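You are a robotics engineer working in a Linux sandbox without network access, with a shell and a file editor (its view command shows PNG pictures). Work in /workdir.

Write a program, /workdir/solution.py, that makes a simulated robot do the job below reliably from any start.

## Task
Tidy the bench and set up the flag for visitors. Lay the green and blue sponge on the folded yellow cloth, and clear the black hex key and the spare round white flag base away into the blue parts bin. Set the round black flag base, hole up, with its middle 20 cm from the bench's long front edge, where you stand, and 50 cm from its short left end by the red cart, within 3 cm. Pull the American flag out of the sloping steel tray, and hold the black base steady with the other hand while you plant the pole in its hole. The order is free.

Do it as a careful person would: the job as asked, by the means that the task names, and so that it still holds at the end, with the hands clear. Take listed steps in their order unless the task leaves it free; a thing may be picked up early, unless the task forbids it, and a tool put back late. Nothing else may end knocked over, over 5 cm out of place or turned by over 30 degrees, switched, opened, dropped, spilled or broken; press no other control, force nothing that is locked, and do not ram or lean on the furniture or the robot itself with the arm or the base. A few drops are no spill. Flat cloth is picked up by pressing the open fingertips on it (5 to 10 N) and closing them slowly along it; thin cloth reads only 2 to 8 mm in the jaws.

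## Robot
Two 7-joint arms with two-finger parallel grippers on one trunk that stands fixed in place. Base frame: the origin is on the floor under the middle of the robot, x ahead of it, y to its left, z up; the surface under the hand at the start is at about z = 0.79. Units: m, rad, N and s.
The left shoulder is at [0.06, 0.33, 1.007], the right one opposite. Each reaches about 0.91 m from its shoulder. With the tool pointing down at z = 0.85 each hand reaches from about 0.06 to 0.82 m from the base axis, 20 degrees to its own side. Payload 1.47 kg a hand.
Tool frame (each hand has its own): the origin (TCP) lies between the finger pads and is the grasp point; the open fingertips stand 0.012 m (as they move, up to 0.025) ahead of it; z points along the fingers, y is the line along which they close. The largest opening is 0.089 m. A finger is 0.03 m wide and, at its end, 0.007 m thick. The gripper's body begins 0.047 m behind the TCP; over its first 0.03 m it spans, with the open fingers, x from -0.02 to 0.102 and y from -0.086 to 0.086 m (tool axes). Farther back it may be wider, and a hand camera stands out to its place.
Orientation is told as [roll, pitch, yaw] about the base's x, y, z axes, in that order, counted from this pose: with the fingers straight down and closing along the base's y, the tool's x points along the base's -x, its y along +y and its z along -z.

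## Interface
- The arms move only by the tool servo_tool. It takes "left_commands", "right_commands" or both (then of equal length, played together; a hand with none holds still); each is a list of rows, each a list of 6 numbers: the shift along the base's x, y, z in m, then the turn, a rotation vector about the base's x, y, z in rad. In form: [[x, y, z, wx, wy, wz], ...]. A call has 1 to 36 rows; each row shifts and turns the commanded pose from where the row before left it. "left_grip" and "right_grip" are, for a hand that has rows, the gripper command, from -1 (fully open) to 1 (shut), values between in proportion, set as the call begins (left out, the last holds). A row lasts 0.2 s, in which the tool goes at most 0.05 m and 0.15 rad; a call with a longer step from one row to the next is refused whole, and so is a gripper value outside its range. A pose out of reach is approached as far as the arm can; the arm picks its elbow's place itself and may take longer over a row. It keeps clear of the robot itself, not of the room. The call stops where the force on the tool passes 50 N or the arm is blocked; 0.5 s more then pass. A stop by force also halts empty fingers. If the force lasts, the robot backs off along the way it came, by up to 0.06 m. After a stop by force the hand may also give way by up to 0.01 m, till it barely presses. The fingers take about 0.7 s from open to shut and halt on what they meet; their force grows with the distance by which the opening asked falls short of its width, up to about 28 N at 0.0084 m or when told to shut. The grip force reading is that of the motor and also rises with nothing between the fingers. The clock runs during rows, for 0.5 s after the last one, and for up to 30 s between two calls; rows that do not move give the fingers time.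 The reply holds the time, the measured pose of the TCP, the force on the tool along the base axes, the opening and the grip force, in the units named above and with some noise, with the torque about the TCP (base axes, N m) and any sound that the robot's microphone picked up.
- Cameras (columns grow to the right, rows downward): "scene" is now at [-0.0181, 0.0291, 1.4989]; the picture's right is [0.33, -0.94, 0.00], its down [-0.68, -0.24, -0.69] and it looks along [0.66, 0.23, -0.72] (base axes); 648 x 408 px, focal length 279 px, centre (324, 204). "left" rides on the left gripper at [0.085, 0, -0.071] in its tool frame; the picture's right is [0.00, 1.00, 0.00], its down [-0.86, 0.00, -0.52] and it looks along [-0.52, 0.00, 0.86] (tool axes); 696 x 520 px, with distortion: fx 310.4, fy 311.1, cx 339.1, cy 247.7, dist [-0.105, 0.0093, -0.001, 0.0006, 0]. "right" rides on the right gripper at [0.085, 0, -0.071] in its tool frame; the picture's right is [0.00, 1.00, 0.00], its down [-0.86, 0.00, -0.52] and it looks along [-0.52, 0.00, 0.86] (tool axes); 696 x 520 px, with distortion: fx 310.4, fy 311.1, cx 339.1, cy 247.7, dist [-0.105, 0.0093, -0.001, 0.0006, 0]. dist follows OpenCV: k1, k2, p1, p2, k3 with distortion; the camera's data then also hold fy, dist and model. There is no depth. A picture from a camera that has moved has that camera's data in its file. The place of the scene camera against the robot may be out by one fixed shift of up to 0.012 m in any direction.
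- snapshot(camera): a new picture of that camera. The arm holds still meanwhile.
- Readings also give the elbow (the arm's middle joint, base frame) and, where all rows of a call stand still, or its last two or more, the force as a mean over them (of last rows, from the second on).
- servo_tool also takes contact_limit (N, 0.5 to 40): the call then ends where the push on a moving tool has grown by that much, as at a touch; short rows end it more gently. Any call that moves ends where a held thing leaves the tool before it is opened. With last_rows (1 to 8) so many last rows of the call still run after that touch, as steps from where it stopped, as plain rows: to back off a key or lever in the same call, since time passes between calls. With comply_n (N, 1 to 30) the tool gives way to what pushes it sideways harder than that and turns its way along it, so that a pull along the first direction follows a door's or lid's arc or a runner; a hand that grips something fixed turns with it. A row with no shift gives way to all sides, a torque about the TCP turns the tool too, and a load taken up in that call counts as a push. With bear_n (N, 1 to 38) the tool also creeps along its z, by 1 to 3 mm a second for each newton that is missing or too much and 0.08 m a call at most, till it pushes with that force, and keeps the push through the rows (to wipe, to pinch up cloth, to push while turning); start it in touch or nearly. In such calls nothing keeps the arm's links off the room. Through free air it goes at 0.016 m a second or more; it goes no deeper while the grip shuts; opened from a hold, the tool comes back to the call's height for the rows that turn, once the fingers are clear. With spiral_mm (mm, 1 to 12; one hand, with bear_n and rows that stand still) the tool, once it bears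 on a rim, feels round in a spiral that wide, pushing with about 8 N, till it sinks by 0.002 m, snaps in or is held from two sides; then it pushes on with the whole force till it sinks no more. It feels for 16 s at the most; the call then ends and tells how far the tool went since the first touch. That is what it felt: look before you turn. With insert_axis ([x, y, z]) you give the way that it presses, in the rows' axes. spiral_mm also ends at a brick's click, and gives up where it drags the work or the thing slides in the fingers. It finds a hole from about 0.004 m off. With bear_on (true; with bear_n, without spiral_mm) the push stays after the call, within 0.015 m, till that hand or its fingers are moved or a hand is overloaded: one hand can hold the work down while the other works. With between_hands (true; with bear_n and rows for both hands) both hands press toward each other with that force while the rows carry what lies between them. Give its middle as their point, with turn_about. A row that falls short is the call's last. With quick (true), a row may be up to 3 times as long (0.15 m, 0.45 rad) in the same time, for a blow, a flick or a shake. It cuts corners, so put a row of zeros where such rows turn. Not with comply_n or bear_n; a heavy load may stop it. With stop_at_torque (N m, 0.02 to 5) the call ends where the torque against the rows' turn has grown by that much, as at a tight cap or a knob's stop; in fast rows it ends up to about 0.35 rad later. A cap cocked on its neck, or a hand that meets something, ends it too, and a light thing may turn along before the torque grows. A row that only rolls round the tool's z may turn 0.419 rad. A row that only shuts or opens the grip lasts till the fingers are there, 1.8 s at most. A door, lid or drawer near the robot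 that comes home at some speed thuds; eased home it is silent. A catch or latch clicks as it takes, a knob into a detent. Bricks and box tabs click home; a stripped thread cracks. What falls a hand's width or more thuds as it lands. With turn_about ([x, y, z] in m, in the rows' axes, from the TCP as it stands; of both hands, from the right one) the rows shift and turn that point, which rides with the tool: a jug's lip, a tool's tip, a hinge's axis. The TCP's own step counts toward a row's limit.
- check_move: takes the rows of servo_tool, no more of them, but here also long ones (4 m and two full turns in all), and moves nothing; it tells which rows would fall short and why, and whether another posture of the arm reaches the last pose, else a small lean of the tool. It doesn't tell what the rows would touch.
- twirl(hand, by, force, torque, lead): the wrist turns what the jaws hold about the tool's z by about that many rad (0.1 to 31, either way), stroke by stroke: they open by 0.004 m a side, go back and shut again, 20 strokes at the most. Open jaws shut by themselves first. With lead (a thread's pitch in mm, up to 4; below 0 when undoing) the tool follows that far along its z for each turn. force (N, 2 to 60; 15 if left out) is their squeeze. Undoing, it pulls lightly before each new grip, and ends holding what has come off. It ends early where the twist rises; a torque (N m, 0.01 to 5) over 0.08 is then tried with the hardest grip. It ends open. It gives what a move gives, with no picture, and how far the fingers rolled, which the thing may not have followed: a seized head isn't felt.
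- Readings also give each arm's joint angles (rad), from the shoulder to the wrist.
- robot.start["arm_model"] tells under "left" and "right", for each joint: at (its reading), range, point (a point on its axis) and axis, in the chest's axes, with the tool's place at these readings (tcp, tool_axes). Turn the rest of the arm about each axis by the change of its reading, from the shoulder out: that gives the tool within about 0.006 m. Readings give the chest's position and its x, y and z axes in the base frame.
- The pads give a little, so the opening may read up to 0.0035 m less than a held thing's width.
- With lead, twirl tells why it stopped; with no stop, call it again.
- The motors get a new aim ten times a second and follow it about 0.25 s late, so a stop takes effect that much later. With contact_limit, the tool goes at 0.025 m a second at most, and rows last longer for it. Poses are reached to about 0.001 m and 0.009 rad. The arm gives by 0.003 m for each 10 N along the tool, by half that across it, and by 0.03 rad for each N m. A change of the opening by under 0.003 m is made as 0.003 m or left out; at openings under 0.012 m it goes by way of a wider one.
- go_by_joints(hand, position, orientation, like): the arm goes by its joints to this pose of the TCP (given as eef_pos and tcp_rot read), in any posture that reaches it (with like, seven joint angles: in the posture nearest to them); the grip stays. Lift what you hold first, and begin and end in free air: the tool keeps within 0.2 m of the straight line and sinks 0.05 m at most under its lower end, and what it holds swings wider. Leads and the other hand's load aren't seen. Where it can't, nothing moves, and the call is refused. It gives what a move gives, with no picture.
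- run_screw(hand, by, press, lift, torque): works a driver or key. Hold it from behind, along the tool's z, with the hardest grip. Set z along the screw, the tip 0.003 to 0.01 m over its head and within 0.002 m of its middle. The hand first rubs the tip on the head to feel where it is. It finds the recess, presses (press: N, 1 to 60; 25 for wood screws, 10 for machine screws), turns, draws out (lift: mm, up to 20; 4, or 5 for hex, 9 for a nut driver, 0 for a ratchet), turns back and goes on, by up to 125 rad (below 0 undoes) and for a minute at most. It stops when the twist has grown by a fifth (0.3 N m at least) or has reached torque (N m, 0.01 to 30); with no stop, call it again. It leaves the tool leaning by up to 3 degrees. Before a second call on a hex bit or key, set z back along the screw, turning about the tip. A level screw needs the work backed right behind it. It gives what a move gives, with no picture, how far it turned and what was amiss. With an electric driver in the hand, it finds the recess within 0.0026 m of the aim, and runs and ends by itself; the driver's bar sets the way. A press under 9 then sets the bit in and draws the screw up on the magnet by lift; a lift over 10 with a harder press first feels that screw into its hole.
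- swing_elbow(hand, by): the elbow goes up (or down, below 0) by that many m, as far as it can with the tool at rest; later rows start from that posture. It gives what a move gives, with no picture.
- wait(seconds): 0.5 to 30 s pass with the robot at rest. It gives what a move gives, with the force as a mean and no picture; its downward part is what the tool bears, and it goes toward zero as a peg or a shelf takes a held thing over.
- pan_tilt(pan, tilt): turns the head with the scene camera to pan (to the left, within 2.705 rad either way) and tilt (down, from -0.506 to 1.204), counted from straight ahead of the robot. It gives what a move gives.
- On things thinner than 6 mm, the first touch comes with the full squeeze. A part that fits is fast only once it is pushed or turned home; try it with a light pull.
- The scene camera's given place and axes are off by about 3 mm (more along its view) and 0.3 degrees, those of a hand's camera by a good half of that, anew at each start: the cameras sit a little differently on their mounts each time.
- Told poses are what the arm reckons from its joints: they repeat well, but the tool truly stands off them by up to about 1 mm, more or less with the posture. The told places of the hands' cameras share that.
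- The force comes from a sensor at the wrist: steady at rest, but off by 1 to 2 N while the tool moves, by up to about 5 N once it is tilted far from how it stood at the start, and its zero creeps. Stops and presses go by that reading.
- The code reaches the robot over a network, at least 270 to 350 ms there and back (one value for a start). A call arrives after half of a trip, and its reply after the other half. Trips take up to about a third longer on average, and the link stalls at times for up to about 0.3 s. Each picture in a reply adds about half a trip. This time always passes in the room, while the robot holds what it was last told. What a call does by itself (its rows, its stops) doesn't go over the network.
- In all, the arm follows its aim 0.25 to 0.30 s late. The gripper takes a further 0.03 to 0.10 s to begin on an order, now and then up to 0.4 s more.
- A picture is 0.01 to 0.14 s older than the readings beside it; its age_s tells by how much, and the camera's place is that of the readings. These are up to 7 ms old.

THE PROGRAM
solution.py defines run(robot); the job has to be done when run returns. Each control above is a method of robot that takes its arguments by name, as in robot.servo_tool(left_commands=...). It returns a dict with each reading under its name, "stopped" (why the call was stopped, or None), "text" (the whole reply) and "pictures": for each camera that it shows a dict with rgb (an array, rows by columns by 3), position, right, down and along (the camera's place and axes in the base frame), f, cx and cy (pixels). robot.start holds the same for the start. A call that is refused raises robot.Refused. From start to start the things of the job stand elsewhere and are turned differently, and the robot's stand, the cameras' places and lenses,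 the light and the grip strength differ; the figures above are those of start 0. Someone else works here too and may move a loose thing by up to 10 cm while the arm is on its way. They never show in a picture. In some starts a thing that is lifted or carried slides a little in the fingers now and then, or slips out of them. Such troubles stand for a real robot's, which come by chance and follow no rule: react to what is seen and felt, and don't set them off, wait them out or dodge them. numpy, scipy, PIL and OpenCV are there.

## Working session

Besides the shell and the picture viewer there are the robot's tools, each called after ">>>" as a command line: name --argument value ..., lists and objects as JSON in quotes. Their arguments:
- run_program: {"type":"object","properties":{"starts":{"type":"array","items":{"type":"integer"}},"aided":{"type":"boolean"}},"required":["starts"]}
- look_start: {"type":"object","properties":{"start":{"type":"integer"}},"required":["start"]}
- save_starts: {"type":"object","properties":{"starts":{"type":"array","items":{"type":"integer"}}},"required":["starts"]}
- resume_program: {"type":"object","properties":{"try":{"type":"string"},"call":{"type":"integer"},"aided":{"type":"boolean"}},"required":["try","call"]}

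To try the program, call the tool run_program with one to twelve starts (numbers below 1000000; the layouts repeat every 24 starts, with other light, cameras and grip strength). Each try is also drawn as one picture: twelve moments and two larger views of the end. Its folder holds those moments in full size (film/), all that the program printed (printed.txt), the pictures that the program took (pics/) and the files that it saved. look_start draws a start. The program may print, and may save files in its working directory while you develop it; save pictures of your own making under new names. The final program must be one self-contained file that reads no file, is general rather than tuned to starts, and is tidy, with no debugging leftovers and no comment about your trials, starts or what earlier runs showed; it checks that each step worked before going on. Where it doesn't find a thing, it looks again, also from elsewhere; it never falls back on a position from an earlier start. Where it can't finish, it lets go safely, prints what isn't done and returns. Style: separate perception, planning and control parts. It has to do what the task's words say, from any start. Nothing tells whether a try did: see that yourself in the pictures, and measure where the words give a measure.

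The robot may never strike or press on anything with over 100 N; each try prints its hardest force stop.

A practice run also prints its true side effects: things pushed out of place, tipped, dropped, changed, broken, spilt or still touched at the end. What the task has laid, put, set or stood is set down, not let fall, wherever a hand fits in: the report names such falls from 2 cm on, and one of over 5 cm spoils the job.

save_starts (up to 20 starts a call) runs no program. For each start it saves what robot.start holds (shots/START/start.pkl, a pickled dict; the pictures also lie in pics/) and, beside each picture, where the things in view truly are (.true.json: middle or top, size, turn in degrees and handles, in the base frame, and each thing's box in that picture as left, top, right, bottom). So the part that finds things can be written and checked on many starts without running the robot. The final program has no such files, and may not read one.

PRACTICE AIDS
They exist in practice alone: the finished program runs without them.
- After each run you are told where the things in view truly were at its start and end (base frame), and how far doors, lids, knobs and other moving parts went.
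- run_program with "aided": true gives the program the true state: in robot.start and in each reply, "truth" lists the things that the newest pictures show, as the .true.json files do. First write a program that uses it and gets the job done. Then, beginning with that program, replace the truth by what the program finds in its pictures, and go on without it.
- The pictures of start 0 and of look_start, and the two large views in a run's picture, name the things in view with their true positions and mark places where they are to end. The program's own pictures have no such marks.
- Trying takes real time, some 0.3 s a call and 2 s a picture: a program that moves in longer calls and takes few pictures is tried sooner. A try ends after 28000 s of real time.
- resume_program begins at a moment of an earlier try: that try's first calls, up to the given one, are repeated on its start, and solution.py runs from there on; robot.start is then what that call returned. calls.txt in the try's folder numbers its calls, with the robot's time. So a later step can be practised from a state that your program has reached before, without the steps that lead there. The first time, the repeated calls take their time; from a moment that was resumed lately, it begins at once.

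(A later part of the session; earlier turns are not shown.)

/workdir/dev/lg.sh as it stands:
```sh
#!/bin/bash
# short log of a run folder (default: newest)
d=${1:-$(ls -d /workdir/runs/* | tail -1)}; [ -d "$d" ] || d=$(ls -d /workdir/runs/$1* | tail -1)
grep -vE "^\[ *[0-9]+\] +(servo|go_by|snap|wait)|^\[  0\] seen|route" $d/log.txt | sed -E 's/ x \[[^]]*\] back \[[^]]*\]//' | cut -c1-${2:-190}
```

```bash
cd /workdir; cat src/p5_job.py
```

```text
# ======================================================================================
# The job
# ======================================================================================

WORDS = {"sponge": "the sponge", "cloth": "the cloth", "bin": "the parts bin", "key": "the hex key",
         "white": "the white base", "black": "the black base", "flag": "the flag"}
TASKS = {"sponge": "laying the sponge on the cloth", "key": "putting the hex key in the bin",
         "white": "putting the white base in the bin", "black": "setting the black base in its place",
         "flag": "planting the flag"}
RESTS_ON = {"sponge": ("cloth",), "key": (), "white": ("key",), "black": (), "flag": ()}
LOOKOUTS = ((0.42, -0.68), (0.28, -0.28), (0.22, -0.58), (0.50, -0.42), (0.38, -0.10), (0.15, -0.85))
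TOWARD_TRAY = [("left", bearing) for bearing in (-0.75, -0.1, 0.35, -1.05, -0.4, 0.6, 1.2)]
TOWARD_STRIPES = (-0.9, 0.9, -1.9, 1.9, 0.0, np.pi, -1.4, 1.4)
TOWARD_BASE = [("left", -0.9), ("right", 1.3), ("right", 0.9), ("left", -0.5), ("left", -1.4), ("right", 1.8)]


def other(side):
    return SIDES[1 - SIDES.index(side)]


class Worker:
    """Looking and getting about."""

    def __init__(self, robot):
        self.body = Body(robot)
        self.scene = None
        self.start = robot.start
        self.gains = {camera: View(picture, self.body.in_the_way(camera)).gains(in_front)
                      for camera, picture in self.start["pictures"].items()}
        self.failed = []
        self.passed = {side: [] for side in SIDES}

    def free_hands(self):
        return [side for side in SIDES if self.body.holds[side] is None]

    def balanced(self, view):
        return view.balance(lambda points: on_top(self.scene.bench, points, 0.01), self.scene.tray)

    def view(self, camera, picture=None):
        """A view of the bench, without what the robot and its load hide."""
        picture = picture or self.body.picture(camera)
        view = View(picture, self.body.in_the_way(camera), self.gains[camera])
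        hold = self.body.holds[camera]
        if hold:
            margin = 0.003 if isinstance(hold, Pole) else 0.008
            view.hide(carry(hold.spheres(), *self.body.pose(camera)) + (0, 0, 0, margin))
        return self.balanced(view)

    def room(self, side, without=(), alone=False):
        spheres = np.zeros((0, 4)) if alone else self.body.spheres(other(side)) + (0, 0, 0, 0.005)
        return Room(self.scene.solids(without), spheres)

    def stances(self, side, hand, room, options, **how):
        """The options that can be taken, the best first; those like a failed one count as worse."""
        options = [replace(o, cost=o.cost + 1.5 * sum(o.is_like(f) for f in self.failed)) for o in options]
        return settle(self.body.arms[side], hand, room, options, **how)

    def travel(self, side, joints):
        """Takes an arm to a posture by a free way, which is planned anew if the arm strays from it."""
        body, arm = self.body, self.body.arms[side]
        for _ in range(3):
            points, axes = arm.pose(np.array([body.joints(side), joints]))
            if (np.abs(joints - body.joints(side)).max() < 0.2 and np.linalg.norm(points[0] - points[1]) < 0.002
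                    and np.abs(axes[0] - axes[1]).max() < 0.01):
                return
            path = find_path(arm, body.hand(side), self.room(side), body.joints(side), joints, self.passed[side][-8:])
            if path is None:
                raise Mishap(f"there is no free way for the {side} arm")
            self.passed[side] += path[:-1]
            if body.follow(side, path):
                return
            dev_log("ASTRAY", body.joints(side), path)  #DEV
        raise Mishap(f"the {side} arm did not get where it was sent")

    def rise(self, side):
        """Takes a hand that is down at the bench up into free air."""
        point, axes = self.body.pose(side)
        height = BENCH_Z + 0.14 - point[2]
        if height > 0.015:
            way = way_up(self.body.hand(side), self.room(side), point, axes, height)
            self.body.shift(side, way, step=0.005, limit=6)

    def park(self, side):
        self.travel(side, parking_joints(self.body.arms[side]))

    def go_to(self, side, stance, opening):
        """Brings a hand, so far open, to the way back from a stance; the other one makes room."""
        self.park(other(side))
        self.body.grip(side, opening)
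        self.travel(side, stance.joints)

    def aim(self, target, sides, bearings=ALL_ROUND, pitches=(-8, 10, 30, 50), distance=0.36, alone=True):
        """Brings one of the hands' cameras to bear on a point, as a rule with the other arm out of the way.
        Tells which, or None if none can."""
        choices = []
        for side in sides:
            options = viewing_options(target, distance, bearings, pitches, self.room(side, ("flag",), True))
            choices += [(stance.cost + 0.15 * np.abs(stance.joints - self.body.joints(side)).max(), side, stance)
                        for stance in self.stances(side, self.body.hand(side), self.room(side, alone=alone), options)]
        if not choices:
            return None
        _, side, stance = min(choices, key=lambda choice: choice[0])
        if alone:
            self.park(other(side))
        self.travel(side, stance.joints)
        return side

    def notice(self, names, views, area=None):
        """Updates the places of those of the things that the views show, and names them."""
        seen = []
        for name in FINDERS:
            if name in names:
                place = self.scene.find(name, views, area)
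                dev_seen(self, name, place)  #DEV
                if place:
                    self.scene.places[name] = place
                    seen.append(name)
        return seen

    def review_supports(self, view):
        """Updates the places of the cloth and the bin, if a view shows them whole or shows them gone."""
        for name in SUPPORTS.keys() & self.scene.places.keys():
            place = self.scene.find(name, [view], around(self.scene.places[name].point, 0.17))
            if place and (place.quality > 0.9 or self.scene.is_gone(name, view)):
                dev_seen(self, name, place)  #DEV
                self.scene.places[name] = place

    def search(self, name, near=None):
        """Looks for a thing near a point, then all over the bench and from several sides."""
        self.scene.places.pop(name, None)
        targets = ([] if near is None else [near]) + [self.scene.bench.to_base((*spot, 0)) for spot in LOOKOUTS]
        for bearings, target in itertools.product((ALL_ROUND, (0.9, 1.4), (-0.9, -1.4)), targets):
            side = self.aim(target, self.free_hands(), bearings)
            if side:
                view = self.view(side)
                self.review_supports(view)
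                if self.notice([name], [view]):
                    return
        raise Mishap(f"{WORDS[name]} was not found")

    def bench_from(self, pictures):
        return find_bench([View(picture, self.body.in_the_way(camera), self.gains[camera]).balance(in_front)
                           for camera, picture in pictures.items()])

    def survey(self):
        """Finds the bench and what is on it."""
        pictures = {side: self.start["pictures"][side] for side in SIDES}
        bench = self.bench_from(pictures)
        for pan in (0.5, 0.1, 0.9):
            if bench is None:
                self.body.call("pan_tilt", pan=pan, tilt=0.95)
                bench = self.bench_from({camera: self.body.picture(camera) for camera in ("scene", *SIDES)})
        if bench is None:
            raise Mishap("the bench was not found")
        self.scene = Scene(bench)
        dev_bench(self)  #DEV
        self.notice(FINDERS, [self.view(side, picture) for side, picture in pictures.items()])
        for side in sorted(SIDES, key=lambda s: -abs(self.body.pose(s)[0][1])):
            self.park(side)
        for spot in LOOKOUTS[:2]:
            missing = [name for name in FINDERS if name not in self.scene.places]
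            side = missing and self.aim(bench.to_base((*spot, 0)), SIDES)
            if side:
                self.notice(missing, [self.view(side)])


class Tidier(Worker):
    """Taking things and setting them down."""

    def targets(self, name):
        if HOMES[name] is None:
            return spots_near(self.scene.goal(), 0.012, 1.0)
        home = self.scene.places[HOMES[name]]
        if name == "sponge":
            return spots_near(home.point + UP * CLOTH[2], 0.015, 0.5)
        return spots_in_bin(name, home)

    def free_spots(self, name):
        return clear_spots(self.scene.bench, self.room("left", (name,), True), self.scene.goal())

    def settings(self, side, hold, targets, joints):
        """The stances that set a load down at the targets; those far from the posture `joints` count as worse."""
        hand = Hand(jaws_for(hold.name, hold.place).release, hold.spheres())
        room = self.room(side, (hold.name, *RESTS_ON[hold.name]), True)
        return sorted((replace(setting, cost=setting.cost + 0.2 * np.abs(setting.working_joints - joints).max())
                       for setting in self.stances(side, hand, room, hold.setting_options(targets))),
                      key=lambda setting: setting.cost)

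    def choose(self, name, targets):
        """The cost, the hand and the grasp with which a thing is best brought to one of the targets."""
        place = self.scene.places[name]
        hand, options = Hand(jaws_for(name, place).meet), grasp_options(name, place)
        plans = []
        for side in self.free_hands():
            grasps = self.stances(side, hand, self.room(side, (name,), True), options, thorough=True)
            for grasp in distinct(grasps)[:24]:
                if plans and grasp.cost + 0.3 > min(plan[0] for plan in plans):
                    break
                hold = Hold(name, place, grasp.point, grasp.axes)
                settings = self.settings(side, hold, targets, grasp.working_joints)
                if settings:
                    plans.append((grasp.cost + settings[0].cost, side, grasp))
        return min(plans, key=lambda plan: plan[0], default=None)

    def plan_move(self, name, may_relay):
        """The hand and the grasp for a thing, and whether it goes by way of a free spot; None if there are none."""
        direct = self.choose(name, self.targets(name))
        if may_relay and (direct is None or direct[0] > 5.5):
            relay = self.choose(name, self.free_spots(name))
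            if relay and (direct is None or relay[0] + 2 < direct[0]):
                return *relay[1:], True
        return direct and (*direct[1:], False)

    def check_place(self, side, name, stance):
        """Looks at the thing that a stance is meant for. Gives the stance, corrected, or None if it has moved."""
        planned, view = self.scene.places[name], self.view(side)
        if self.notice([name], [view], around(planned.point, 0.05 if name == "sponge" else 0.03)):
            return follow_thing(name, stance, planned, self.scene.places[name])
        if not self.scene.is_gone(name, view):
            return stance
        if not self.notice([name], [view]):
            self.search(name, planned.point)
        return None

    def descend(self, side, name, grasp):
        """Brings the open fingers down round a thing, for a thin one not quite. False if they meet something."""
        self.body.glide(side, grasp.point + grasp.back, grasp.axes)
        return self.body.glide(side, grasp.point + UP * 0.005 * (name in THIN), step=0.004, limit=4)

    def close_on(self, side, name, grasp):
        """Shuts the fingers, for a thin thing right down on what it lies on. Tells whether they hold it."""
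        body, jaws = self.body, jaws_for(name, self.scene.places.get(name))
        if name in THIN:
            body.glide(side, grasp.point - UP * 0.005, step=0.001, limit=3)
            body.shift(side, -UP * 0.0007)
        body.grip(side, jaws.squeeze)
        if name in THIN and body.grips(side) and body.reading(side, "grip_force") < 12:
            body.grip(side, 0.013)
            body.shift(side, UP * 0.001)
            body.grip(side, jaws.squeeze)
        if body.grips(side) and body.width(side) < jaws.widest:
            return True
        body.grip(side, jaws.meet)
        return False

    def take(self, side, name, grasp):
        """Picks a thing up. False if it is no longer where the grasp was planned."""
        body = self.body
        self.go_to(side, grasp, jaws_for(name, self.scene.places[name]).meet)
        grasp = self.check_place(side, name, grasp)
        if grasp is None:
            return False
        if (self.descend(side, name, grasp) and not self.scene.is_gone(name, self.view(side))
                and self.close_on(side, name, grasp)):
            body.holds[side] = Hold(name, self.scene.places.pop(name), *body.pose(side), body.width(side))
            body.shift(side, grasp.back * 0.012 / grasp.back[2], step=0.004)
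            return True
        self.failed.append(grasp)
        body.glide(side, grasp.point + grasp.back)
        if not self.notice([name], [self.view(side)]):
            self.search(name, grasp.point)
        return False

    def best_hand(self, name, opening, options):
        """The free hand that takes one of the stances at a thing best, and that stance; or twice None."""
        choices = [(side, stance) for side in self.free_hands()
                   for stance in self.stances(side, Hand(opening), self.room(side, (name,), True), options)[:1]]
        return min(choices, key=lambda choice: choice[1].cost, default=(None, None))

    def drag_sponge(self):
        """Presses the shut fingertips on a sponge that they can't get round, and draws it toward the front.
        False if no hand can."""
        place, room = self.scene.places["sponge"], self.room("left", ("sponge",), True)
        side, stance = self.best_hand("sponge", 0.0, sponge_drag_options(place, self.scene.bench, room))
        if side is None:
            return False
        dev_plan("drag", side, stance)  #DEV
        self.failed.append(stance)
        self.go_to(side, stance, 0.0)
        if self.body.glide(side, stance.point + UP * 0.018, step=0.004, limit=4):
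            self.body.glide(side, stance.point - UP * 0.006, step=0.001, limit=3.5)
            self.body.shift(side, stance.target, step=0.004, limit=8)
        self.body.glide(side, stance.point + stance.back, step=0.005, limit=6)
        return True

    def carry(self, side, targets):
        """Takes what a hand holds to over one of the targets, low above the bench where it can. Tells the setting."""
        body, arm, hold = self.body, self.body.arms[side], self.body.holds[side]
        settings = self.settings(side, hold, targets, body.joints(side))
        if not settings:
            raise Mishap(f"there is no room to set {WORDS[hold.name]} down")
< truncated lines 292-532 >
...pole(side, pole, grasp, jaws_for("flag").meet, (0.005, 0.12))
        if not (self.descend(side, "flag", grasp) and self.close_on(side, "flag", grasp)):
            self.failed.append(grasp)
            body.glide(side, grasp.point + grasp.back)
            raise Mishap("the pole could not be picked up")
        body.holds[side], self.scene.flag_solids = pole.into(*body.pose(side)), []
        body.shift(side, 0.05 * (pole.axis if pole.axis[2] > 0.4 else UP), step=0.004, limit=10)

    def recover_flag(self, pole):
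        """Picks the fallen flag up. Where the left hand can't take it as it needs it, it is moved instead.
        False if no hand gets at the pole."""
        opening = jaws_for("flag").meet
        grasp = self.pole_grasp(pole, lifting_options(pole, for_planting=True), opening)
        if grasp:
            self.lift_flag("left", pole, grasp)
            self.rise("left")
            return True
        side, grasp = self.best_hand("flag", opening, lifting_options(pole, for_planting=False))
        if side:
            self.lift_flag(side, pole, grasp)
            self.lay_flag_down()
        return bool(side)

    def tow_flag(self, stripes):
        """Pinches the flag's cloth, and by that lays it down in the open."""
        body, normal = self.body, self.scene.normal_under(stripes)
        side, grasp = self.best_hand("flag", CLOTH_OPENING, towing_options(stripes, normal))
        if side is None:
            raise Mishap("no hand can get at the flag")
        dev_plan("tow", side, grasp)  #DEV
        self.failed.append(grasp)
        self.go_to(side, grasp, CLOTH_OPENING)
        self.scene.flag_solids = []
        if body.glide(side, grasp.point + 0.005 * normal, step=0.004, limit=4):
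            body.shift(side, -0.06 * normal, step=0.0015, limit=4)
        body.grip(side, 0.0)
        body.glide(side, grasp.point + grasp.back, step=0.004, limit=8)
        options = [Stance(spot.point + UP * 0.035, tool_axes(spot.yaw), UP * 0.2 + 0.1 * heading(self.scene.bench.yaw),
                          cost) for spot, cost in super().free_spots("flag")]
        for laying in self.stances(side, Hand(0.0), self.room(side), options, near=body.joints(side))[:1]:
            dev_plan("lay", side, laying)  #DEV
            self.travel(side, laying.joints)
            body.glide(side, laying.point, step=0.005, limit=5)
        body.grip(side, CLOTH_OPENING)
        self.rise(side)

    def fetch_flag(self):
        """Goes for the flag: in the tray as long as it may stand there, else where it has fallen."""
        pole = not self.flag_left_tray and self.find_pole(TOWARD_TRAY, self.scene.upright_in_tray(), 0.09, 0.25)
        if pole:
            self.scene.flag_solids = pole.parts()
            self.pull_flag(pole)
        else:
            stripes, pole = self.search_flag()
            if not (pole and self.recover_flag(pole)):
                self.tow_flag(stripes)

    def held_pole(self):
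        return self.body.holds["left"].out_of(*self.body.pose("left"))

    def measure_pole(self, reach, lean, with_end):
        """Corrects how the pole lies in the left hand, from a view of each hand's camera."""
        guess, views = self.held_pole(), [self.close_view(side) for side in SIDES]
        planes = [sight_pole(view, guess, (0.004, 0.07), reach, lean) for view in views]
        pole = None if any(plane is None for plane in planes) else pole_in(planes, guess)
        if pole and with_end:
            pole = with_tip(views[1], pole)
        held = pole and pole.into(*self.body.pose("left"))
        dev_pole("held", pole or guess)  #DEV
        if not held or not sits_well(held):
            raise Skew("the pole does not sit in the hand as it should")
        self.body.holds["left"] = held
        if np.linalg.norm(pole.tip - guess.tip) > 0.015:
            raise Mishap("the pole has shifted in the hand")

    def measure_swing(self):
        """Looks from the side for a pole that isn't in the left hand as it was taken."""
        point, axes = self.body.pose("left")
        across = np.arctan2(axes[1, 2], axes[0, 2]) + np.pi / 2
        for bearing in across + np.array([0.0, 0.4, -0.4, 0.8]):
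            if self.aim(point - UP * 0.04, ["right"], [bearing], (62, 54, 72), 0.28, alone=False):
                pole = find_swung_pole(self.close_view("right"), self.held_pole(), point, axes)
                if pole:
                    dev_pole("swung", pole)  #DEV
                    self.body.holds["left"] = pole.into(point, axes)
                    return

    def steady_base(self, steadying):
        """Takes hold of the base, and on the way measures the pole that hovers over it."""
        body = self.body
        body.grip("right", BASE_OPENING)
        self.travel("right", steadying.joints)
        place = self.scene.places["black"]
        if self.check_place("right", "black", steadying) is None:
            raise Mishap("the black base has moved")
        self.scene.places["black"] = place
        self.move_tip(place.point + UP * (BOSS_HEIGHT + HOVER), step=0.015)
        self.measure_pole(0.03, 0.35, with_end=True)
        if body.glide("right", steadying.point, step=0.004, limit=4):
            body.grip("right", 0.0)
            if 0.012 < body.width("right") < 0.03:
                return
        self.failed.append(steadying)
        raise Mishap("the black base could not be held")

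    def sight_mouth(self, planting):
        """Draws the pole back, or tips it, till the left camera has the base in view. Tells where the hole opens."""
        place = expected = self.scene.places["black"]
        views = [self.close_view("right")]
        for slant in (SLANT, SLANT / 2):
            self.body.glide("left", *base_outlook(planting, place, slant), step=0.015)
            view = self.scene.masked("black", self.view("left"))
            dev_log("base in sight", view.sees(place.to_base(ring(DISC_RADIUS, 0, 24))))  #DEV
            if view.sees(place.to_base(ring(DISC_RADIUS, 0, 24))) > 0.2 + 0.3 * (slant == SLANT):
                views.append(view)
                break
        for reach in (0.014, 0.004):
            place = replace(place, point=nearest_in([sight_base(view, place, reach) for view in views], place.point))
        dev_seen(self, "black", place)  #DEV
        if place.distance(expected) > 0.015:
            raise Mishap("the black base is not where it was held")
        return place.point + UP * BOSS_HEIGHT

    def move_tip(self, point, **how):
        """Brings the pole's tip to a point, with the pole upright."""
        held, axes = self.body.holds["left"], self.body.pose("left")[1]
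        axes = align(axes @ held.axis, UP) @ axes
        return self.body.glide("left", point - axes @ held.tip, axes, **how)

    def track_pole(self):
        """Follows the pole with the right camera, since a tap may turn it a little between the pads."""
        guess, (point, axes) = self.held_pole(), self.body.pose("left")
        plane = sight_pole(self.close_view("right"), guess, (0.004, 0.07), 0.008, 0.08)
        if plane is not None:
            pads = plane_through(guess.tip, guess.tip + guess.axis, guess.tip + axes[:, 2])
            self.body.holds["left"] = pole_in([pads, plane], guess).into(point, axes)

    def feel_for_hole(self, mouth):
        """Taps the rim on both sides of the hole's likely place, so that the pole can't pass beside the boss,
        then round that place till the pole goes in. Tells the height of the rim; None if it failed."""
        guess, rim, doubt = HoleGuess(), mouth[2], 0.008
        aside = 0.004 * unit(self.body.pose("right")[1][:2, 2])
        for probe in [aside, -aside] + [None] * 7:
            self.move_tip(np.r_[mouth[:2] + (guess.best() if probe is None else probe), rim + doubt], step=0.002)
            self.body.shift("left", -UP * (2 * doubt + 0.003), step=0.001, limit=2)
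            tip = self.held_pole().tip
            dev_log("tap", (tip - mouth) * 1e3)  #DEV
            if tip[2] < rim - doubt:
                return rim if probe is None else None
            guess.rule_out((tip - mouth)[:2])
            rim, doubt = tip[2], 0.003
            self.body.shift("left", UP * doubt)
            self.track_pole()
        return None

    def insert(self, planting):
        """Lines the pole up over the hole by both cameras, and pushes it home."""
        for _ in range(3):
            mouth = self.sight_mouth(planting)
            self.move_tip(mouth + UP * HOVER, step=0.015)
            if not self.move_tip(mouth + UP * 0.011, step=0.004, limit=3):
                break
            self.measure_pole(0.008, 0.12, with_end=False)
            rim = self.feel_for_hole(mouth)
            if rim is not None:
                home = not self.body.shift("left", -UP * HOLE_DEPTH, step=0.0015, limit=5)
                dev_log("depth", rim - self.held_pole().tip[2], home)  #DEV
                if home and rim - self.held_pole().tip[2] > 0.6 * HOLE_DEPTH:
                    return
            self.raise_pole(planting)
        self.failed.append(planting)
        raise Mishap("the pole did not go into the hole")

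    def raise_pole(self, planting):
        rise = (planting.point + planting.back - self.body.pose("left")[0])[2]
        self.body.shift("left", UP * max(rise, 0), step=0.005)

    def leave_base(self, steadying):
        self.body.grip("right", BASE_OPENING)
        self.body.shift("right", steadying.back * (0.4, 0.4, 0.15), step=0.005)
        self.body.glide("right", steadying.point + steadying.back, step=0.015)

    def plant(self):
        """Plants the held flag in the base and lets go of both. Tells how the pole was left."""
        body = self.body
        steadying, planting = self.plan_planting(body.holds["left"], body.pose("left")[1], body.joints("left"))
        dev_plan("steady", "right", steadying)  #DEV
        dev_plan("plant", "left", planting)  #DEV
        self.park("right")
        self.travel("left", planting.joints)
        try:
            self.steady_base(steadying)
            self.insert(planting)
            pole = self.held_pole()
            body.let_go("left", POLE_OPENING)
            body.shift("left", planting.back * (0.6, 0.6, 0.35), step=0.008)
            body.glide("left", planting.point + planting.back, step=0.015)
            self.scene.flag_solids = pole.parts()
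            return pole
        finally:
            if body.holds["left"]:
                self.raise_pole(planting)
            if body.pose("right")[0][2] < steadying.point[2] + 0.06:
                self.leave_base(steadying)

    def flag_stands(self, pole):
        """Whether the pole, with the hands away from it, still stands as it was left."""
        seen = self.find_pole(TOWARD_BASE, pole, 0.02, 0.15)
        dev_pole("standing", seen or pole)  #DEV
        return seen is not None and np.linalg.norm(seen.tip - pole.tip) < 0.015 and seen.axis[2] > 0.985

    def lay_flag_down(self):
        for side, hold in self.body.holds.items():
            if isinstance(hold, Pole):
                self.body.holds[side] = as_lying(hold)
        self.clear_hands()

    def try_planting(self):
        """Plants the held flag, and tells whether it stands. One that sits badly in the hand is laid down instead."""
        try:
            return self.flag_stands(self.plant())
        except Skew as skew:
            print(f"With the flag: {skew}.")
            self.skews += 1
            self.measure_swing()
            if self.skews % 3 == 0 or not sits_well(self.body.holds["left"]):
                self.lay_flag_down()
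            return False

    def set_up_flag(self):
        """Plants the flag. One that has fallen, or was laid down, is taken up from the bench."""
        self.bring("black")
        for _ in range(10):
            try:
                if self.body.holds["left"] is None:
                    self.fetch_flag()
                if self.body.holds["left"]:
                    self.bring("black")
                    if self.try_planting():
                        return
            except Mishap as mishap:
                print(f"With the flag: {mishap}.")
                self.clear_hands()
        raise Mishap("too many tries failed")


class Job(Planter):
    """The whole job, and what is left undone of it."""

    def __init__(self, robot):
        super().__init__(robot)
        self.undone = dict.fromkeys(TASKS, "it was not begun")

    def attempt(self, names):
        """Does those of these tasks that are still to do; a failed one doesn't stop the others."""
        for name in filter(self.undone.__contains__, names):
            try:
                self.set_up_flag() if name == "flag" else self.bring(name)
                del self.undone[name]
            except Exception as trouble:
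                dev_trace(trouble)  #DEV
                self.undone[name] = str(trouble)
                self.make_safe()

    def give_up_loads(self):
        """The last resort: lowers what is still held till it meets something, and lets go."""
        for side in SIDES:
            point = self.body.pose(side)[0]
            if self.body.holds[side] and on_top(self.scene.bench, point, 0.03):
                self.body.shift(side, UP * (BENCH_Z - point[2]), step=0.004, limit=3)
                self.body.let_go(side, self.body.width(side) + 0.025)
                self.rise(side)

    def make_safe(self):
        """Frees the hands and takes them away from the bench, as far as that can be done."""
        for step in (self.lay_flag_down, self.give_up_loads, lambda: self.park("right"), lambda: self.park("left")):
            try:
                step()
            except Exception as trouble:
                dev_trace(trouble)  #DEV
                print(f"In clearing the hands: {trouble}.")

    def inspect(self):
        """Looks at the cloth and the bin once more; what is no longer there is to be done again."""
        for name in ("sponge", "white"):
            side = name not in self.undone and self.aim(self.scene.places[name].point, SIDES)
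            if side:
                view = self.view(side)
                self.review_supports(view)
                if self.scene.is_gone(name, view) or not self.scene.is_home(name):
                    del self.scene.places[name]
                    self.undone[name] = "it did not stay in its place"

    def work(self):
        self.survey()
        try:
            self.attempt(("sponge", "key", "black", "key", "white", "sponge", "key", "black", "flag"))
            self.inspect()
            self.attempt(("sponge", "white"))
        finally:
            self.make_safe()


def run(robot):
    job = Job(robot)
    try:
        job.work()
    except Exception as trouble:
        dev_trace(trouble)  #DEV
        print(f"Stopped: {trouble}.")
    for name, why in job.undone.items():
        print(f"Not done: {TASKS[name]} ({why}).")
    if not job.undone:
        print("The bench is tidy and the flag stands.")
```

```bash
cd /workdir; sed -n 288,535p src/p5_job.py
```

```text
        body, arm, hold = self.body, self.body.arms[side], self.body.holds[side]
        settings = self.settings(side, hold, targets, body.joints(side))
        if not settings:
            raise Mishap(f"there is no room to set {WORDS[hold.name]} down")
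        self.park(other(side))
        room, floor = self.room(side), hold.point[2] - hold.place.point[2] + BENCH_Z
        for setting in distinct(settings)[:6] if body.pose(side)[0][2] < floor + 0.145 else ():
            route = setting.cost < settings[0].cost + 1.5 and low_route(
                arm, body.hand(side), room, self.scene.bench, body.pose(side), setting, floor)
            dev_log("route", route and np.round((route[0][:, 2] - floor) * 100).astype(int))  #DEV
            if route and can_follow(arm, self.room(side, ("trunk",)), body.joints(side), *route):
                dev_plan(hold.name + " low", side, setting)  #DEV
                if body.carry_along(side, *route):
                    dev_log("arrived at", body.joints(side).round(2))  #DEV
                    return setting
                break
        dev_plan(hold.name + " HIGH", side, settings[0])  #DEV
        self.rise(side)
        self.travel(side, settings[0].joints)
        return settings[0]

    def lower(self, side, setting):
        """Lowers what a hand holds till it rests, and lets go. False if it meets something on the way."""
        body, hold = self.body, self.body.holds[side]
        above = np.r_[setting.point[:2], body.pose(side)[0][2]]
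        body.glide(side, above, setting.axes)
        if body.glide(side, setting.point + UP * 0.025, step=0.004, limit=4):
            body.glide(side, setting.point - UP * 0.006, step=0.0015, limit=2.5)
        dev_log("set down at", round(body.pose(side)[0][2] - setting.point[2], 4))  #DEV
        if body.pose(side)[0][2] > setting.point[2] + 0.021:
            self.failed.append(setting)
            body.glide(side, above, step=0.008)
            return False
        body.let_go(side, jaws_for(hold.name, hold.place).release)
        body.shift(side, UP * 0.03, step=0.01)
        body.glide(side, setting.point + setting.back)
        return True

    def put(self, side, relay):
        """Sets down what a hand holds, and looks where it lies: where it belongs,
        or on a free spot if it is to go by way of one or if the cloth or the bin isn't as it was."""
        hold = self.body.holds[side]
        name, home = hold.name, None if relay else HOMES[hold.name]
        for _ in range(3):
            setting = self.carry(side, self.free_spots(name) if relay else self.targets(name))
            view = home and self.view(side)
            if not (home and self.scene.is_gone(home, view)) and self.lower(side, setting):
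                return self.check_setting(side, hold, setting.target, home)
            if home:
                self.review_supports(view)
                self.put(side, relay=True)
                return self.search(home, setting.target.point)
        raise Mishap(f"{WORDS[name]} could not be set down")

    def check_setting(self, side, hold, target, home):
        """Finds a thing that was just let go. Low in the bin it may be out of sight."""
        view = self.view(side)
        stayed = home is None or not self.scene.is_gone(home, view)
        if not stayed:
            self.search(home, target.point)
        if stayed and self.notice([hold.name], [view], around(target.point, 0.06)):
            return
        if stayed and home == "bin":
            self.scene.places[hold.name] = replace(target, form=hold.place.form)
        else:
            self.search(hold.name, target.point)

    def clear_hands(self):
        """After a mishap: sets down what is held and raises the hands off the bench."""
        for side in SIDES:
            while isinstance(self.body.holds[side], Hold):
                with suppress(Slip):
                    self.put(side, relay=True)
            if self.body.holds[side] is None and self.body.width(side) < 0.01:
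                self.body.grip(side, 0.02)
            self.rise(side)

    def bring(self, name):
        """Brings a thing to where it belongs, even if it is moved or slips. If it fell there, it is set down anew."""
        last_seen, fell, relays, dead_ends = None, False, 0, 0
        for tries in range(12):
            for needed in filter(None, (HOMES[name], name)):
                if needed not in self.scene.places:
                    self.search(needed, last_seen)
            home = self.scene.is_home(name)
            wanted = fell or not self.scene.is_home(name, neatly=tries < 3)
            plan = wanted and self.plan_move(name, relays < 2 and not home)
            if home and not plan:
                return
            awkward = not home and (not plan or plan[1].cost > 4 and tries < 4)
            dragged = awkward and name == "sponge" and self.drag_sponge()
            if dragged or not plan:
                dead_ends += not dragged
                if dead_ends > 1:
                    raise Mishap(f"no hand can get at {WORDS[name]}")
                self.search(name, self.scene.places[name].point)
                continue
            (side, grasp, relay), fell = plan, False
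            dev_plan(name, side, grasp, relay)  #DEV
            try:
                if self.take(side, name, grasp):
                    relays += relay
                    self.put(side, relay)
            except Mishap as mishap:
                print(f"With {WORDS[name]}: {mishap}.")
                last_seen, fell = np.r_[self.body.pose(side)[0][:2], BENCH_Z], isinstance(mishap, Slip)
                self.failed.append(grasp)
                self.clear_hands()
        raise Mishap("too many tries failed")


class Planter(Tidier):
    """Taking the flag with the left hand, and planting it while the right one holds the base."""

    def __init__(self, robot):
        super().__init__(robot)
        self.flag_left_tray = False
        self.skews = 0

    def park(self, side):
        if isinstance(self.body.holds[side], Pole):
            for stance in self.stances(side, self.body.hand(side), self.room(side, alone=True),
                                       waiting_options(self.body.arms[side]), near=self.body.joints(side))[:1]:
                return self.travel(side, stance.joints)
        return super().park(side)

    def free_spots(self, name):
        """The flag is laid with its heavy end away from the bench's front edge, best where the left hand gets it."""
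        if name != "flag":
            return super().free_spots(name)
        hand, room, spots = Hand(jaws_for("flag").meet), self.room("left", ("flag",), True), []
        for spot, cost in super().free_spots(name):
            if np.cos(spot.yaw - self.scene.bench.yaw) > -0.1:
                grasps = self.stances("left", hand, room, lifting_options(Pole.lying(spot), for_planting=True))
                spots.append((spot, cost + (grasps[0].cost if grasps else 10)))
        return spots

    def check_setting(self, side, hold, target, home):
        if hold.name != "flag":
            super().check_setting(side, hold, target, home)

    def close_view(self, side):
        """A view for the pole, which stands in front of everything but the camera's own hand."""
        return self.balanced(View(self.body.picture(side), self.body.own_hand(side), self.gains[side]))

    def find_pole(self, outlooks, guess, reach, lean):
        """A standing pole near the guess, from two views at least half a radian apart; None if there is none."""
        planes = []
        for hand, bearing in outlooks:
            side = self.aim(guess.at(0.09), [hand], [bearing], (54, 45, 62), 0.27)
            plane = side and sight_pole(self.close_view(side), guess, (0.035, 0.15), reach, lean)
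            if plane is None:
                continue
            for earlier in reversed(planes):
                if abs(earlier[:3] @ plane[:3]) < 0.88:
                    return pole_in([earlier, plane], guess)
            planes.append(plane)
        return None

    def sight_flag(self, target, bearings):
        """Looks toward a point. Gives the sight in a list, which is empty unless it shows stripes."""
        side = self.aim(target, self.free_hands(), bearings, (12, 25, -5), 0.43)
        sight = side and FlagSight(self.view(side), self.scene)
        dev_log("stripes", bearings[:1], side, sight and sight.stripes)  #DEV
        return [sight] if sight and sight.stripes is not None else []

    def search_flag(self):
        """Finds the fallen flag's stripes and, if it can, its pole. The arms keep above the height to which that
        may lean."""
        scene, known = self.scene, self.scene.flag_solids
        scene.flag_solids = known + [scene.bench.to_base(LOW_OVER_BENCH)]
        try:
            for spot in (GOAL_ON_BENCH, *LOOKOUTS):
                sights, pole = self.sight_flag(scene.bench.to_base((*spot, 0)), ALL_ROUND), None
                for bearing in TOWARD_STRIPES:
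                    if sights and not pole:
                        sights = (sights + self.sight_flag(find_stripes(sights), [bearing]))[-3:]
                        pole = find_fallen_flag(sights)
                if len(sights) > 1 and find_stripes(sights)[2] < BENCH_Z + 0.26:
                    known, self.flag_left_tray = pole.parts() if pole else [], True
                    return find_stripes(sights), pole
            raise Mishap("the flag was not found")
        finally:
            scene.flag_solids = known

    def plan_planting(self, held, axes, near=None):
        """A stance for each hand at the base, clear of one another, for a pole held so in a hand with these axes."""
        place, arm = self.scene.places.get("black", Place(self.scene.goal())), self.body.arms["right"]
        hand, room = Hand(2 * POLE_RADIUS, held.spheres()[5:]), self.room("right", ("black", "flag"), True)
        plans = []
        for steadying in self.stances("right", Hand(BASE_OPENING), room, steadying_options(place), thorough=True):
            if plans and steadying.cost > min(plan[0] for plan in plans):
                break
            right = whole_arm(arm, Hand(2 * BOSS_RADIUS), steadying.working_joints, steadying.point, steadying.axes)
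            plantings = self.stances("left", hand, Room(self.scene.solids(("black", "flag")), right),
                                     planting_options(held, axes, place, steadying.target, room), near=near)
            plans += [(steadying.cost + planting.cost, steadying, planting) for planting in plantings[:1]]
        if not plans:
            raise Mishap("the hands can't both get at the base")
        return min(plans, key=lambda plan: plan[0])[1:]

    def pole_grasp(self, pole, options, opening):
        """The grasp on a pole from which the left arm best gets on to planting it; None if it reaches none."""
        _, planting = self.plan_planting(pole.into(options[0].point, options[0].axes), options[0].axes)
        grasps = self.stances("left", Hand(opening), self.room("left", ("flag",), True), options, near=planting.joints)
        return grasps[0] if grasps else None

    def approach_pole(self, side, pole, grasp, opening, span):
        """Brings a hand near the pole and looks at a span of it. Tells where the pole is, and the corrected grasp."""
        dev_plan("pole", side, grasp)  #DEV
        self.go_to(side, grasp, opening)
        plane = sight_pole(self.close_view(side), pole, span, 0.012, 0.08)
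        if plane is None:
            self.failed.append(grasp)
            raise Mishap("the pole is not where it seemed to be")
        seen, distance = pole_in([plane], pole), (grasp.point - pole.tip) @ pole.axis
        return seen, replace(grasp, point=grasp.point + seen.at(distance) - pole.at(distance))

    def pull_flag(self, pole):
        """Pulls the flag out of the tray along its pole, and takes it out from over the tray."""
        body, grasp = self.body, self.pole_grasp(pole, pole_options(pole), POLE_OPENING)
        if grasp is None:
            raise Mishap("the flag is out of reach")
        dev_pole("in tray", pole)  #DEV
        pole, grasp = self.approach_pole("left", pole, grasp, POLE_OPENING, (0.04, 0.14))
        try:
            if body.glide("left", grasp.point, step=0.004, limit=3):
                body.grip("left", 0.0)
            if not body.grips("left") or body.width("left") > jaws_for("flag").widest:
                raise Mishap("the pole could not be gripped")
            body.holds["left"] = pole.into(*body.pose("left"))
            if not body.shift("left", pole.axis * 0.06, step=0.004, limit=12):
                raise Mishap("the pole could not be pulled out")
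            self.scene.flag_solids, self.flag_left_tray = [], True
            body.shift("left", -0.14 * heading(self.scene.bench.yaw + 0.4), step=0.015)
        except Mishap:
            self.failed.append(grasp)
            body.let_go("left", POLE_OPENING)
            body.shift("left", grasp.back, step=0.005, limit=6)
            raise

    def lift_flag(self, side, pole, grasp):
        """Picks the fallen flag up; one that leans steeply is drawn out along its pole."""
        body = self.body
        pole, grasp = self.approach_pole(side, pole, grasp, jaws_for("flag").meet, (0.005, 0.12))
        if not (self.descend(side, "flag", grasp) and self.close_on(side, "flag", grasp)):
            self.failed.append(grasp)
            body.glide(side, grasp.point + grasp.back)
```

```bash
cd /workdir; dev/lg.sh 056 | head -70; cat src/p4_control.py
```

```text
[  0] PRINT {'pull': 0.035}
[  7] pole line rival 0.0007 0.0027 0.02 seen 0.115 off 0.0026 slope -0.105
[  9] pole line rival 0.0 0.0065 0.06 seen 0.115 off 0.0719 slope -0.257
[ 11] pole line rival 0.0 0.0037 0.03 seen 0.115 off -0.0455 slope -0.255
[ 13] pole line rival 0.0 -0.0009 -0.01 seen 0.115 off -0.0145 slope 0.162
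[ 16] pole line rival 0.0 -0.0018 -0.02 seen 0.115 off 0.0557 slope -0.215
[ 19] stripes [0.] right [0.7141 0.2963 0.97  ]
[ 22] stripes [-0.9] left [0.7588 0.4152 0.97  ]
[ 22] fallen fit 2 0.0 [0, 0]
[ 25] stripes [0.9] left [0.7564 0.3696 0.97  ]
[ 25] fallen fit 3 0.0 [0, 0, 1]
[ 25] stripes [-1.9] None None
[ 25] fallen fit 3 0.0 [0, 0, 1]
[ 25] stripes [1.9] None None
[ 25] fallen fit 3 0.0 [0, 0, 1]
[ 28] stripes [0.0] left [0.748  0.3995 0.97  ]
[ 28] fallen fit 3 0.0 [0, 1, 0]
[ 28] stripes [3.141592653589793] None None
[ 28] fallen fit 3 0.0 [0, 1, 0]
[ 28] stripes [-1.4] None None
[ 28] fallen fit 3 0.0 [0, 1, 0]
[ 28] stripes [1.4] None None
[ 28] fallen fit 3 0.0 [0, 1, 0]
[ 28] PLAN tow left  cost 2.1 [0.7862 0.4119 0.9803] z [ 0.31 -0.25 -0.92] q [-0.29  0.63  0.04  0.93  0.3   1.35 -0.25]
[ 34] PLAN lay left  cost 0.83 [0.5483 0.0971 0.825 ] z [ 0.  0. -1.] q [ 0.23  0.62  0.26  1.03 -0.15  1.51 -0.6 ]
[ 43] stripes [0.] right [0.7061 0.2991 0.97  ]
[ 46] stripes [-0.9] left [0.7425 0.424  0.97  ]
[ 46] fallen fit 2 0.0 [2, 0]
[ 48] stripes [0.9] left [0.7433 0.3732 0.97  ]
[ 48] fallen fit 3 0.08 [2, 0, 2]
[ 48] pole fallen [0.6611 0.4344 0.8416] [-0.2604 -0.6455  0.718 ] centre [0.6249 0.3446 0.9414] truth ([0.77, 0.401, 0.925], 103) [0.465, -0.018, 0.797]
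[ 48] stripes [-1.9] None None
[ 48] fallen fit 3 0.08 [2, 0, 2]
[ 48] pole fallen [0.6611 0.4344 0.8416] [-0.2604 -0.6455  0.718 ] centre [0.6249 0.3446 0.9414] truth ([0.77, 0.401, 0.925], 103) [0.465, -0.018, 0.797]
[ 48] stripes [1.9] None None
[ 48] fallen fit 3 0.08 [2, 0, 2]
[ 48] pole fallen [0.6611 0.4344 0.8416] [-0.2604 -0.6455  0.718 ] centre [0.6249 0.3446 0.9414] truth ([0.77, 0.401, 0.925], 103) [0.465, -0.018, 0.797]
[ 50] stripes [0.0] left [0.7268 0.4063 0.97  ]
[ 50] fallen fit 3 0.0 [0, 2, 1]
[ 50] stripes [3.141592653589793] None None
[ 50] fallen fit 3 0.0 [0, 2, 1]
[ 50] stripes [-1.4] None None
[ 50] fallen fit 3 0.0 [0, 2, 1]
[ 50] stripes [1.4] None None
[ 50] fallen fit 3 0.0 [0, 2, 1]
[ 50] PLAN tow left  cost 2.53 [0.7748 0.4192 0.9733] z [ 0.27 -0.1  -0.96] q [-0.2   0.6   0.02  0.96  0.14  1.34  0.36]
[ 56] PLAN lay left  cost 0.79 [0.5483 0.0971 0.825 ] z [ 0.  0. -1.] q [ 0.22  0.62  0.27  1.03 -0.15  1.51 -0.07]
[ 65] stripes [0.] right [0.7411 0.2943 0.97  ]
[ 68] stripes [-0.9] left [0.7345 0.4449 0.97  ]
[ 68] fallen fit 2 0.0 [1, 0]
[ 70] stripes [0.9] left [0.7361 0.3987 0.97  ]
[ 70] fallen fit 3 0.0 [1, 0, 3]
[ 70] stripes [-1.9] None None
[ 70] fallen fit 3 0.0 [1, 0, 3]
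[ 70] stripes [1.9] None None
[ 70] fallen fit 3 0.0 [1, 0, 3]
[ 72] stripes [0.0] left [0.716  0.4389 0.97  ]
[ 72] fallen fit 3 0.0 [0, 3, 2]
[ 72] stripes [3.141592653589793] None None
[ 72] fallen fit 3 0.0 [0, 3, 2]
[ 72] stripes [-1.4] None None
[ 72] fallen fit 3 0.0 [0, 3, 2]
[ 72] stripes [1.4] None None
[ 72] fallen fit 3 0.0 [0, 3, 2]
[ 72] PLAN tow left  cost 2.14 [0.7662 0.4511 0.9677] z [ 0.27 -0.1  -0.96] q [-0.58  0.64  0.6   1.   -0.22  1.33 -2.68]
[ 78] PLAN lay left  cost 1.0 [0.5483 0.0971 0.825 ] z [ 0.  0. -1.] q [-0.11  0.78  0.96  1.   -0.62  1.61 -2.49]
[ 88] stripes [0.] right [0.5335 0.1094 0.82  ]
[ 91] stripes [-0.9] left [0.5241 0.1362 0.82  ]
[ 91] fallen fit 2 2.1 [5, 5]
[ 91] pole fallen [0.4145 0.024  0.8033] [ 0.7766  0.6293 -0.028 ] centre [0.5225 0.1115 0.7994] truth ([0.524, 0.112, 0.798], 92) [0.465, -0.018, 0.797]
# ======================================================================================
# Control
# ======================================================================================

class Mishap(Exception):
    """A step did not end as it should."""


class Refusal(Mishap):
    """The robot would not make a move."""


class Slip(Mishap):
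    """A hand lost what it held, or is about to."""


class Skew(Mishap):
    """The pole doesn't sit in the hand as it should."""


class Body:
    """The robot's controls, with its latest readings and what each hand holds."""

    def __init__(self, robot):
        self.robot, self.readings = robot, robot.start
        self.arms = {side: Arm(robot.start, side) for side in SIDES}
        self.holds = dict.fromkeys(SIDES)

    def call(self, control, **arguments):
        """Runs one of the robot's controls, and checks that what was held is still held."""
        try:
            reply = getattr(self.robot, control)(**arguments)
        except self.robot.Refused as refusal:
            dev_log("REFUSED", control, refusal)  #DEV
            raise Refusal(f"a move was refused ({refusal})") from refusal
        if "left_eef_pos" in reply:
            self.readings = reply
        dev_call(self, control, arguments, reply)  #DEV
        for side in SIDES:
            if self.holds[side] and not self.grips(side):
                self.holds[side] = None
                raise Slip(f"the {side} hand lost what it held")
        return reply

    def reading(self, side, name):
        return np.array(self.readings[f"{side}_{name}"], float)

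    def joints(self, side):
        return self.reading(side, "joint angles")

    def width(self, side):
        return float(self.reading(side, "width"))

    def grips(self, side):
        return self.width(side) > 0.0015 and self.reading(side, "grip_force") > 1.5

    def pose(self, side):
        axes = Rotation.from_euler("xyz", self.reading(side, "tcp_rot")).as_matrix() @ TOOL_DOWN
        return self.reading(side, "eef_pos"), axes

    def hand(self, side):
        hold = self.holds[side]
        return Hand(self.width(side), hold.spheres()) if hold else Hand(self.width(side))

    def spheres(self, side):
        return whole_arm(self.arms[side], self.hand(side), self.joints(side), *self.pose(side))

    def own_hand(self, camera):
        """Spheres of the hand on which a camera rides."""
        opening = self.width(camera)
        return carry(np.vstack([finger_spheres(opening), palm_spheres(opening)[:-2]]), *self.pose(camera))

    def in_the_way(self, camera):
        """Spheres of the robot that may hide things from a camera."""
        spheres = [self.own_hand(side) if side == camera else self.spheres(side) for side in SIDES]
        return np.vstack(spheres) + (0, 0, 0, 0.003)

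    def picture(self, camera):
        return self.call("snapshot", camera=camera)["pictures"][camera]

    def trace(self, side, points, axes, step, limit=None):
        """Moves the tool straight from pose to pose; with a limit, only till it touches. True if it got through."""
        poses, rows = [self.pose(side), *zip(points, axes)], []
        for (start, start_axes), (end, end_axes) in zip(poses, poses[1:]):
            shift, spin = end - start, turn_between(start_axes, end_axes)
            count = int(np.ceil(max(np.linalg.norm(shift) / step, np.linalg.norm(spin) / 0.07, 1)))
            rows += [(np.r_[shift, spin] / count).tolist()] * count
        guard = {} if limit is None else {"contact_limit": limit}
        return not any(self.call("servo_tool", **{f"{side}_commands": rows[i:i + 36]}, **guard)["stopped"]
                       for i in range(0, len(rows), 36))

    def check_seat(self, side):
        """A base that slides down between the fingers reads narrower, by the taper of its boss."""
        hold, width = self.holds[side], self.width(side)
        lost = min(hold.width, 2 * BOSS_RADIUS) - width
        if lost > 0.002:
            self.holds[side] = replace(hold, point=hold.point + UP * lost / BOSS_TAPER, width=width)
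            raise Slip(f"it slides out of the {side} hand")

    def carry_along(self, side, points, axes):
        """Takes a load through these poses, a short stretch at a time. True if it got to the last."""
        for i in range(0, len(points), 5):
            self.check_seat(side)
            if not self.trace(side, points[i:i + 5], axes[i:i + 5], 0.011):
                return False
        return np.linalg.norm(self.pose(side)[0] - points[-1]) < 0.008

    def glide(self, side, point, axes=None, step=0.03, limit=None):
        return self.trace(side, [point], [self.pose(side)[1] if axes is None else axes], step, limit)

    def shift(self, side, by, **how):
        return self.glide(side, self.pose(side)[0] + by, **how)

    def grip(self, side, opening):
        """Drives the fingers toward an opening."""
        command = float(np.clip(1 - 2 * opening / FULL_OPENING, -1, 1))
        self.call("servo_tool", **{f"{side}_commands": [[0.0] * 6] * 4, f"{side}_grip": command})

    def let_go(self, side, opening):
        self.holds[side] = None
        self.grip(side, opening)

    def hop(self, side, joints):
        """Goes to a posture by the joints; where that is refused, in halves and at last by the tool.
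        False if the arm reaches the pose in another posture."""
        (point,), (axes,) = self.arms[side].pose(joints)
        angles = Rotation.from_matrix(axes @ TOOL_DOWN).as_euler("xyz")
        try:
            arrived = not self.call("go_by_joints", hand=side, position=point.tolist(),
                                    orientation=angles.tolist(), like=joints.tolist())["stopped"]
        except Refusal:
            if np.abs(joints - self.joints(side)).max() > 0.3:
                return self.hop(side, (joints + self.joints(side)) / 2) and self.hop(side, joints)
            arrived = self.glide(side, point, axes, step=0.015)
        if not arrived:
            raise Mishap(f"the {side} arm was stopped on its way")
        return np.abs(self.joints(side) - joints).max() < 0.5

    def follow(self, side, path):
        """Goes through the postures of a path. False as soon as the arm strays from them."""
        return all(self.hop(side, joints) for joints in split_path(self.arms[side], path))
```

```bash
cd /workdir; d=$(ls -d runs/056*); grep -E "^\[ *(2[89]|3[0-9]|5[0-9]|7[2-9]|8[0-3])\] +(servo|go_by)" $d/log.txt | cut -c1-210
```

```text
[ 29]    servo l {'left_grip': -0.12} p [0.5666 0.3995 1.2034] w 0.05 gf 0.1 F [ 0.4  0.  -0.8] t 360.7 cpu 15  
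[ 30]    go_by l  p [0.742  0.4406 1.0863] w 0.05 gf 0.0 F [ 0.2  0.1 -0.3] t 365.3 cpu 15  
[ 31]    servo l {'contact_limit': 4} p [0.7852 0.414  0.9851] w 0.05 gf 0.1 F [ 0.3  0.3 -0.6] t 372.0 cpu 15  
[ 32]    servo l {'contact_limit': 4} p [0.7857 0.4041 0.9484] w 0.05 gf 0.3 F [0.2 0.5 1.2] t 378.9 cpu 15 STOP stopped in row 30 (left hand): the force on the tool changed by as much as was asked; the command
[ 33]    servo l {'left_grip': 1.0} p [0.786 0.405 0.954] w 0.0 gf 21.8 F [0.3 0.6 0.7] t 380.9 cpu 15 STOP stopped in row 1 (left hand): the held thing left the tool; the commanded pose is now the measured one
[ 34]    servo l {'contact_limit': 8} p [0.7836 0.4074 0.962 ] w 0.0 gf 22.6 F [ 0.   0.1 -0.5] t 382.1 cpu 15 STOP stopped in row 3 (left hand): the held thing left the tool; the commanded pose is now the meas
[ 35]    go_by l  p [0.5972 0.1824 1.1659] w 0.0 gf 22.8 F [-0.3  0.   0. ] t 384.3 cpu 16  
[ 36]    go_by l  p [0.6483 0.0966 1.024 ] w 0.0 gf 22.8 F [ 0.4 -0.4 -0.5] t 385.9 cpu 16  
[ 37]    servo l {'contact_limit': 5} p [0.5694 0.0965 0.8674] w 0.0 gf 22.5 F [0. 0. 0.] t 394.1 cpu 16  
[ 38]    servo l {'contact_limit': 5} p [0.5493 0.0964 0.827 ] w 0.0 gf 23.0 F [0.  0.2 0. ] t 396.8 cpu 16  
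[ 39]    servo l {'left_grip': -0.12} p [0.5492 0.0965 0.8271] w 0.0497 gf 0.1 F [ 0.1  0.2 -0.1] t 398.9 cpu 16  
[ 51]    servo l {'left_grip': -0.12} p [0.5551 0.4072 1.2012] w 0.0497 gf 0.1 F [ 0.6  0.3 -1. ] t 440.9 cpu 22  
[ 52]    go_by l  p [0.7368 0.4264 1.085 ] w 0.0497 gf 0.1 F [ 0.6  0.3 -0.6] t 444.9 cpu 22  
[ 53]    servo l {'contact_limit': 4} p [0.7737 0.4204 0.9779] w 0.0497 gf 0.0 F [ 0.5 -0.1 -0.7] t 451.7 cpu 22  
[ 54]    servo l {'contact_limit': 4} p [0.7741 0.4117 0.9462] w 0.0497 gf 0.2 F [0.2 0.2 0.2] t 457.9 cpu 22 STOP stopped in row 27 (left hand): the force on the tool changed by as much as was asked; the comma
[ 55]    servo l {'left_grip': 1.0} p [0.7759 0.4112 0.9486] w 0.0227 gf 25.5 F [ 6.6 -1.1  1.8] t 460.3 cpu 22  
[ 56]    servo l {'contact_limit': 8} p [0.7526 0.419  1.0202] w 0.0 gf 22.0 F [ 0.4 -0.3 -0.7] t 465.1 cpu 22 STOP stopped in row 20 (left hand): the held thing left the tool; the commanded pose is now the mea
[ 57]    go_by l  p [0.6201 0.2552 1.1798] w 0.0 gf 22.5 F [-0.9 -0.2  0.2] t 467.1 cpu 23  
[ 58]    go_by l  p [0.6477 0.0961 1.0251] w 0.0 gf 22.6 F [ 0.4  0.1 -0.2] t 468.7 cpu 23  
[ 59]    servo l {'contact_limit': 5} p [0.5692 0.0964 0.8668] w 0.0 gf 22.5 F [ 0.3 -0.1 -0.2] t 476.9 cpu 23  
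[ 73]    servo l {'left_grip': -0.12} p [0.5669 0.4373 1.1926] w 0.05 gf 0.1 F [ 0.6 -0.6 -1.1] t 524.5 cpu 30  
[ 74]    go_by l  p [0.7275 0.459  1.0798] w 0.05 gf 0.0 F [ 0.4  0.1 -0.4] t 531.8 cpu 30  
[ 75]    servo l {'contact_limit': 4} p [0.7655 0.453  0.9729] w 0.05 gf 0.0 F [ 0.4 -0.4 -0.6] t 538.5 cpu 30  
[ 76]    servo l {'contact_limit': 4} p [0.7658 0.4431 0.9377] w 0.05 gf 0.1 F [0.3 0.2 0.4] t 545.2 cpu 30 STOP stopped in row 29 (left hand): the force on the tool changed by as much as was asked; the command
[ 77]    servo l {'left_grip': 1.0} p [0.7658 0.4443 0.944 ] w 0.0032 gf 4.7 F [-0.4  1.1  6.9] t 551.9 cpu 30  
[ 78]    servo l {'contact_limit': 8} p [0.7294 0.457  1.075 ] w 0.0014 gf 27.7 F [ 0.7 -0.4 -0.7] t 560.0 cpu 30  
[ 79]    go_by l  p [0.5879 0.1995 1.1927] w 0.0014 gf 28.0 F [ 0.6 -0.4  0.1] t 562.2 cpu 30  
[ 80]    go_by l  p [0.6479 0.0972 1.0252] w 0.0014 gf 28.2 F [ 0.3 -0.2  0.4] t 563.8 cpu 30  
[ 81]    servo l {'contact_limit': 5} p [0.5692 0.0973 0.8667] w 0.0014 gf 27.9 F [ 0.4 -0.1  0. ] t 572.0 cpu 30  
[ 82]    servo l {'contact_limit': 5} p [0.5492 0.0975 0.8274] w 0.0014 gf 27.9 F [ 0.4 -0.2  1. ] t 574.8 cpu 30  
[ 83]    servo l {'left_grip': -0.12} p [0.5491 0.0974 0.8278] w 0.0504 gf 0.1 F [ 0.4 -0.3  0.1] t 576.9 cpu 30  
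```

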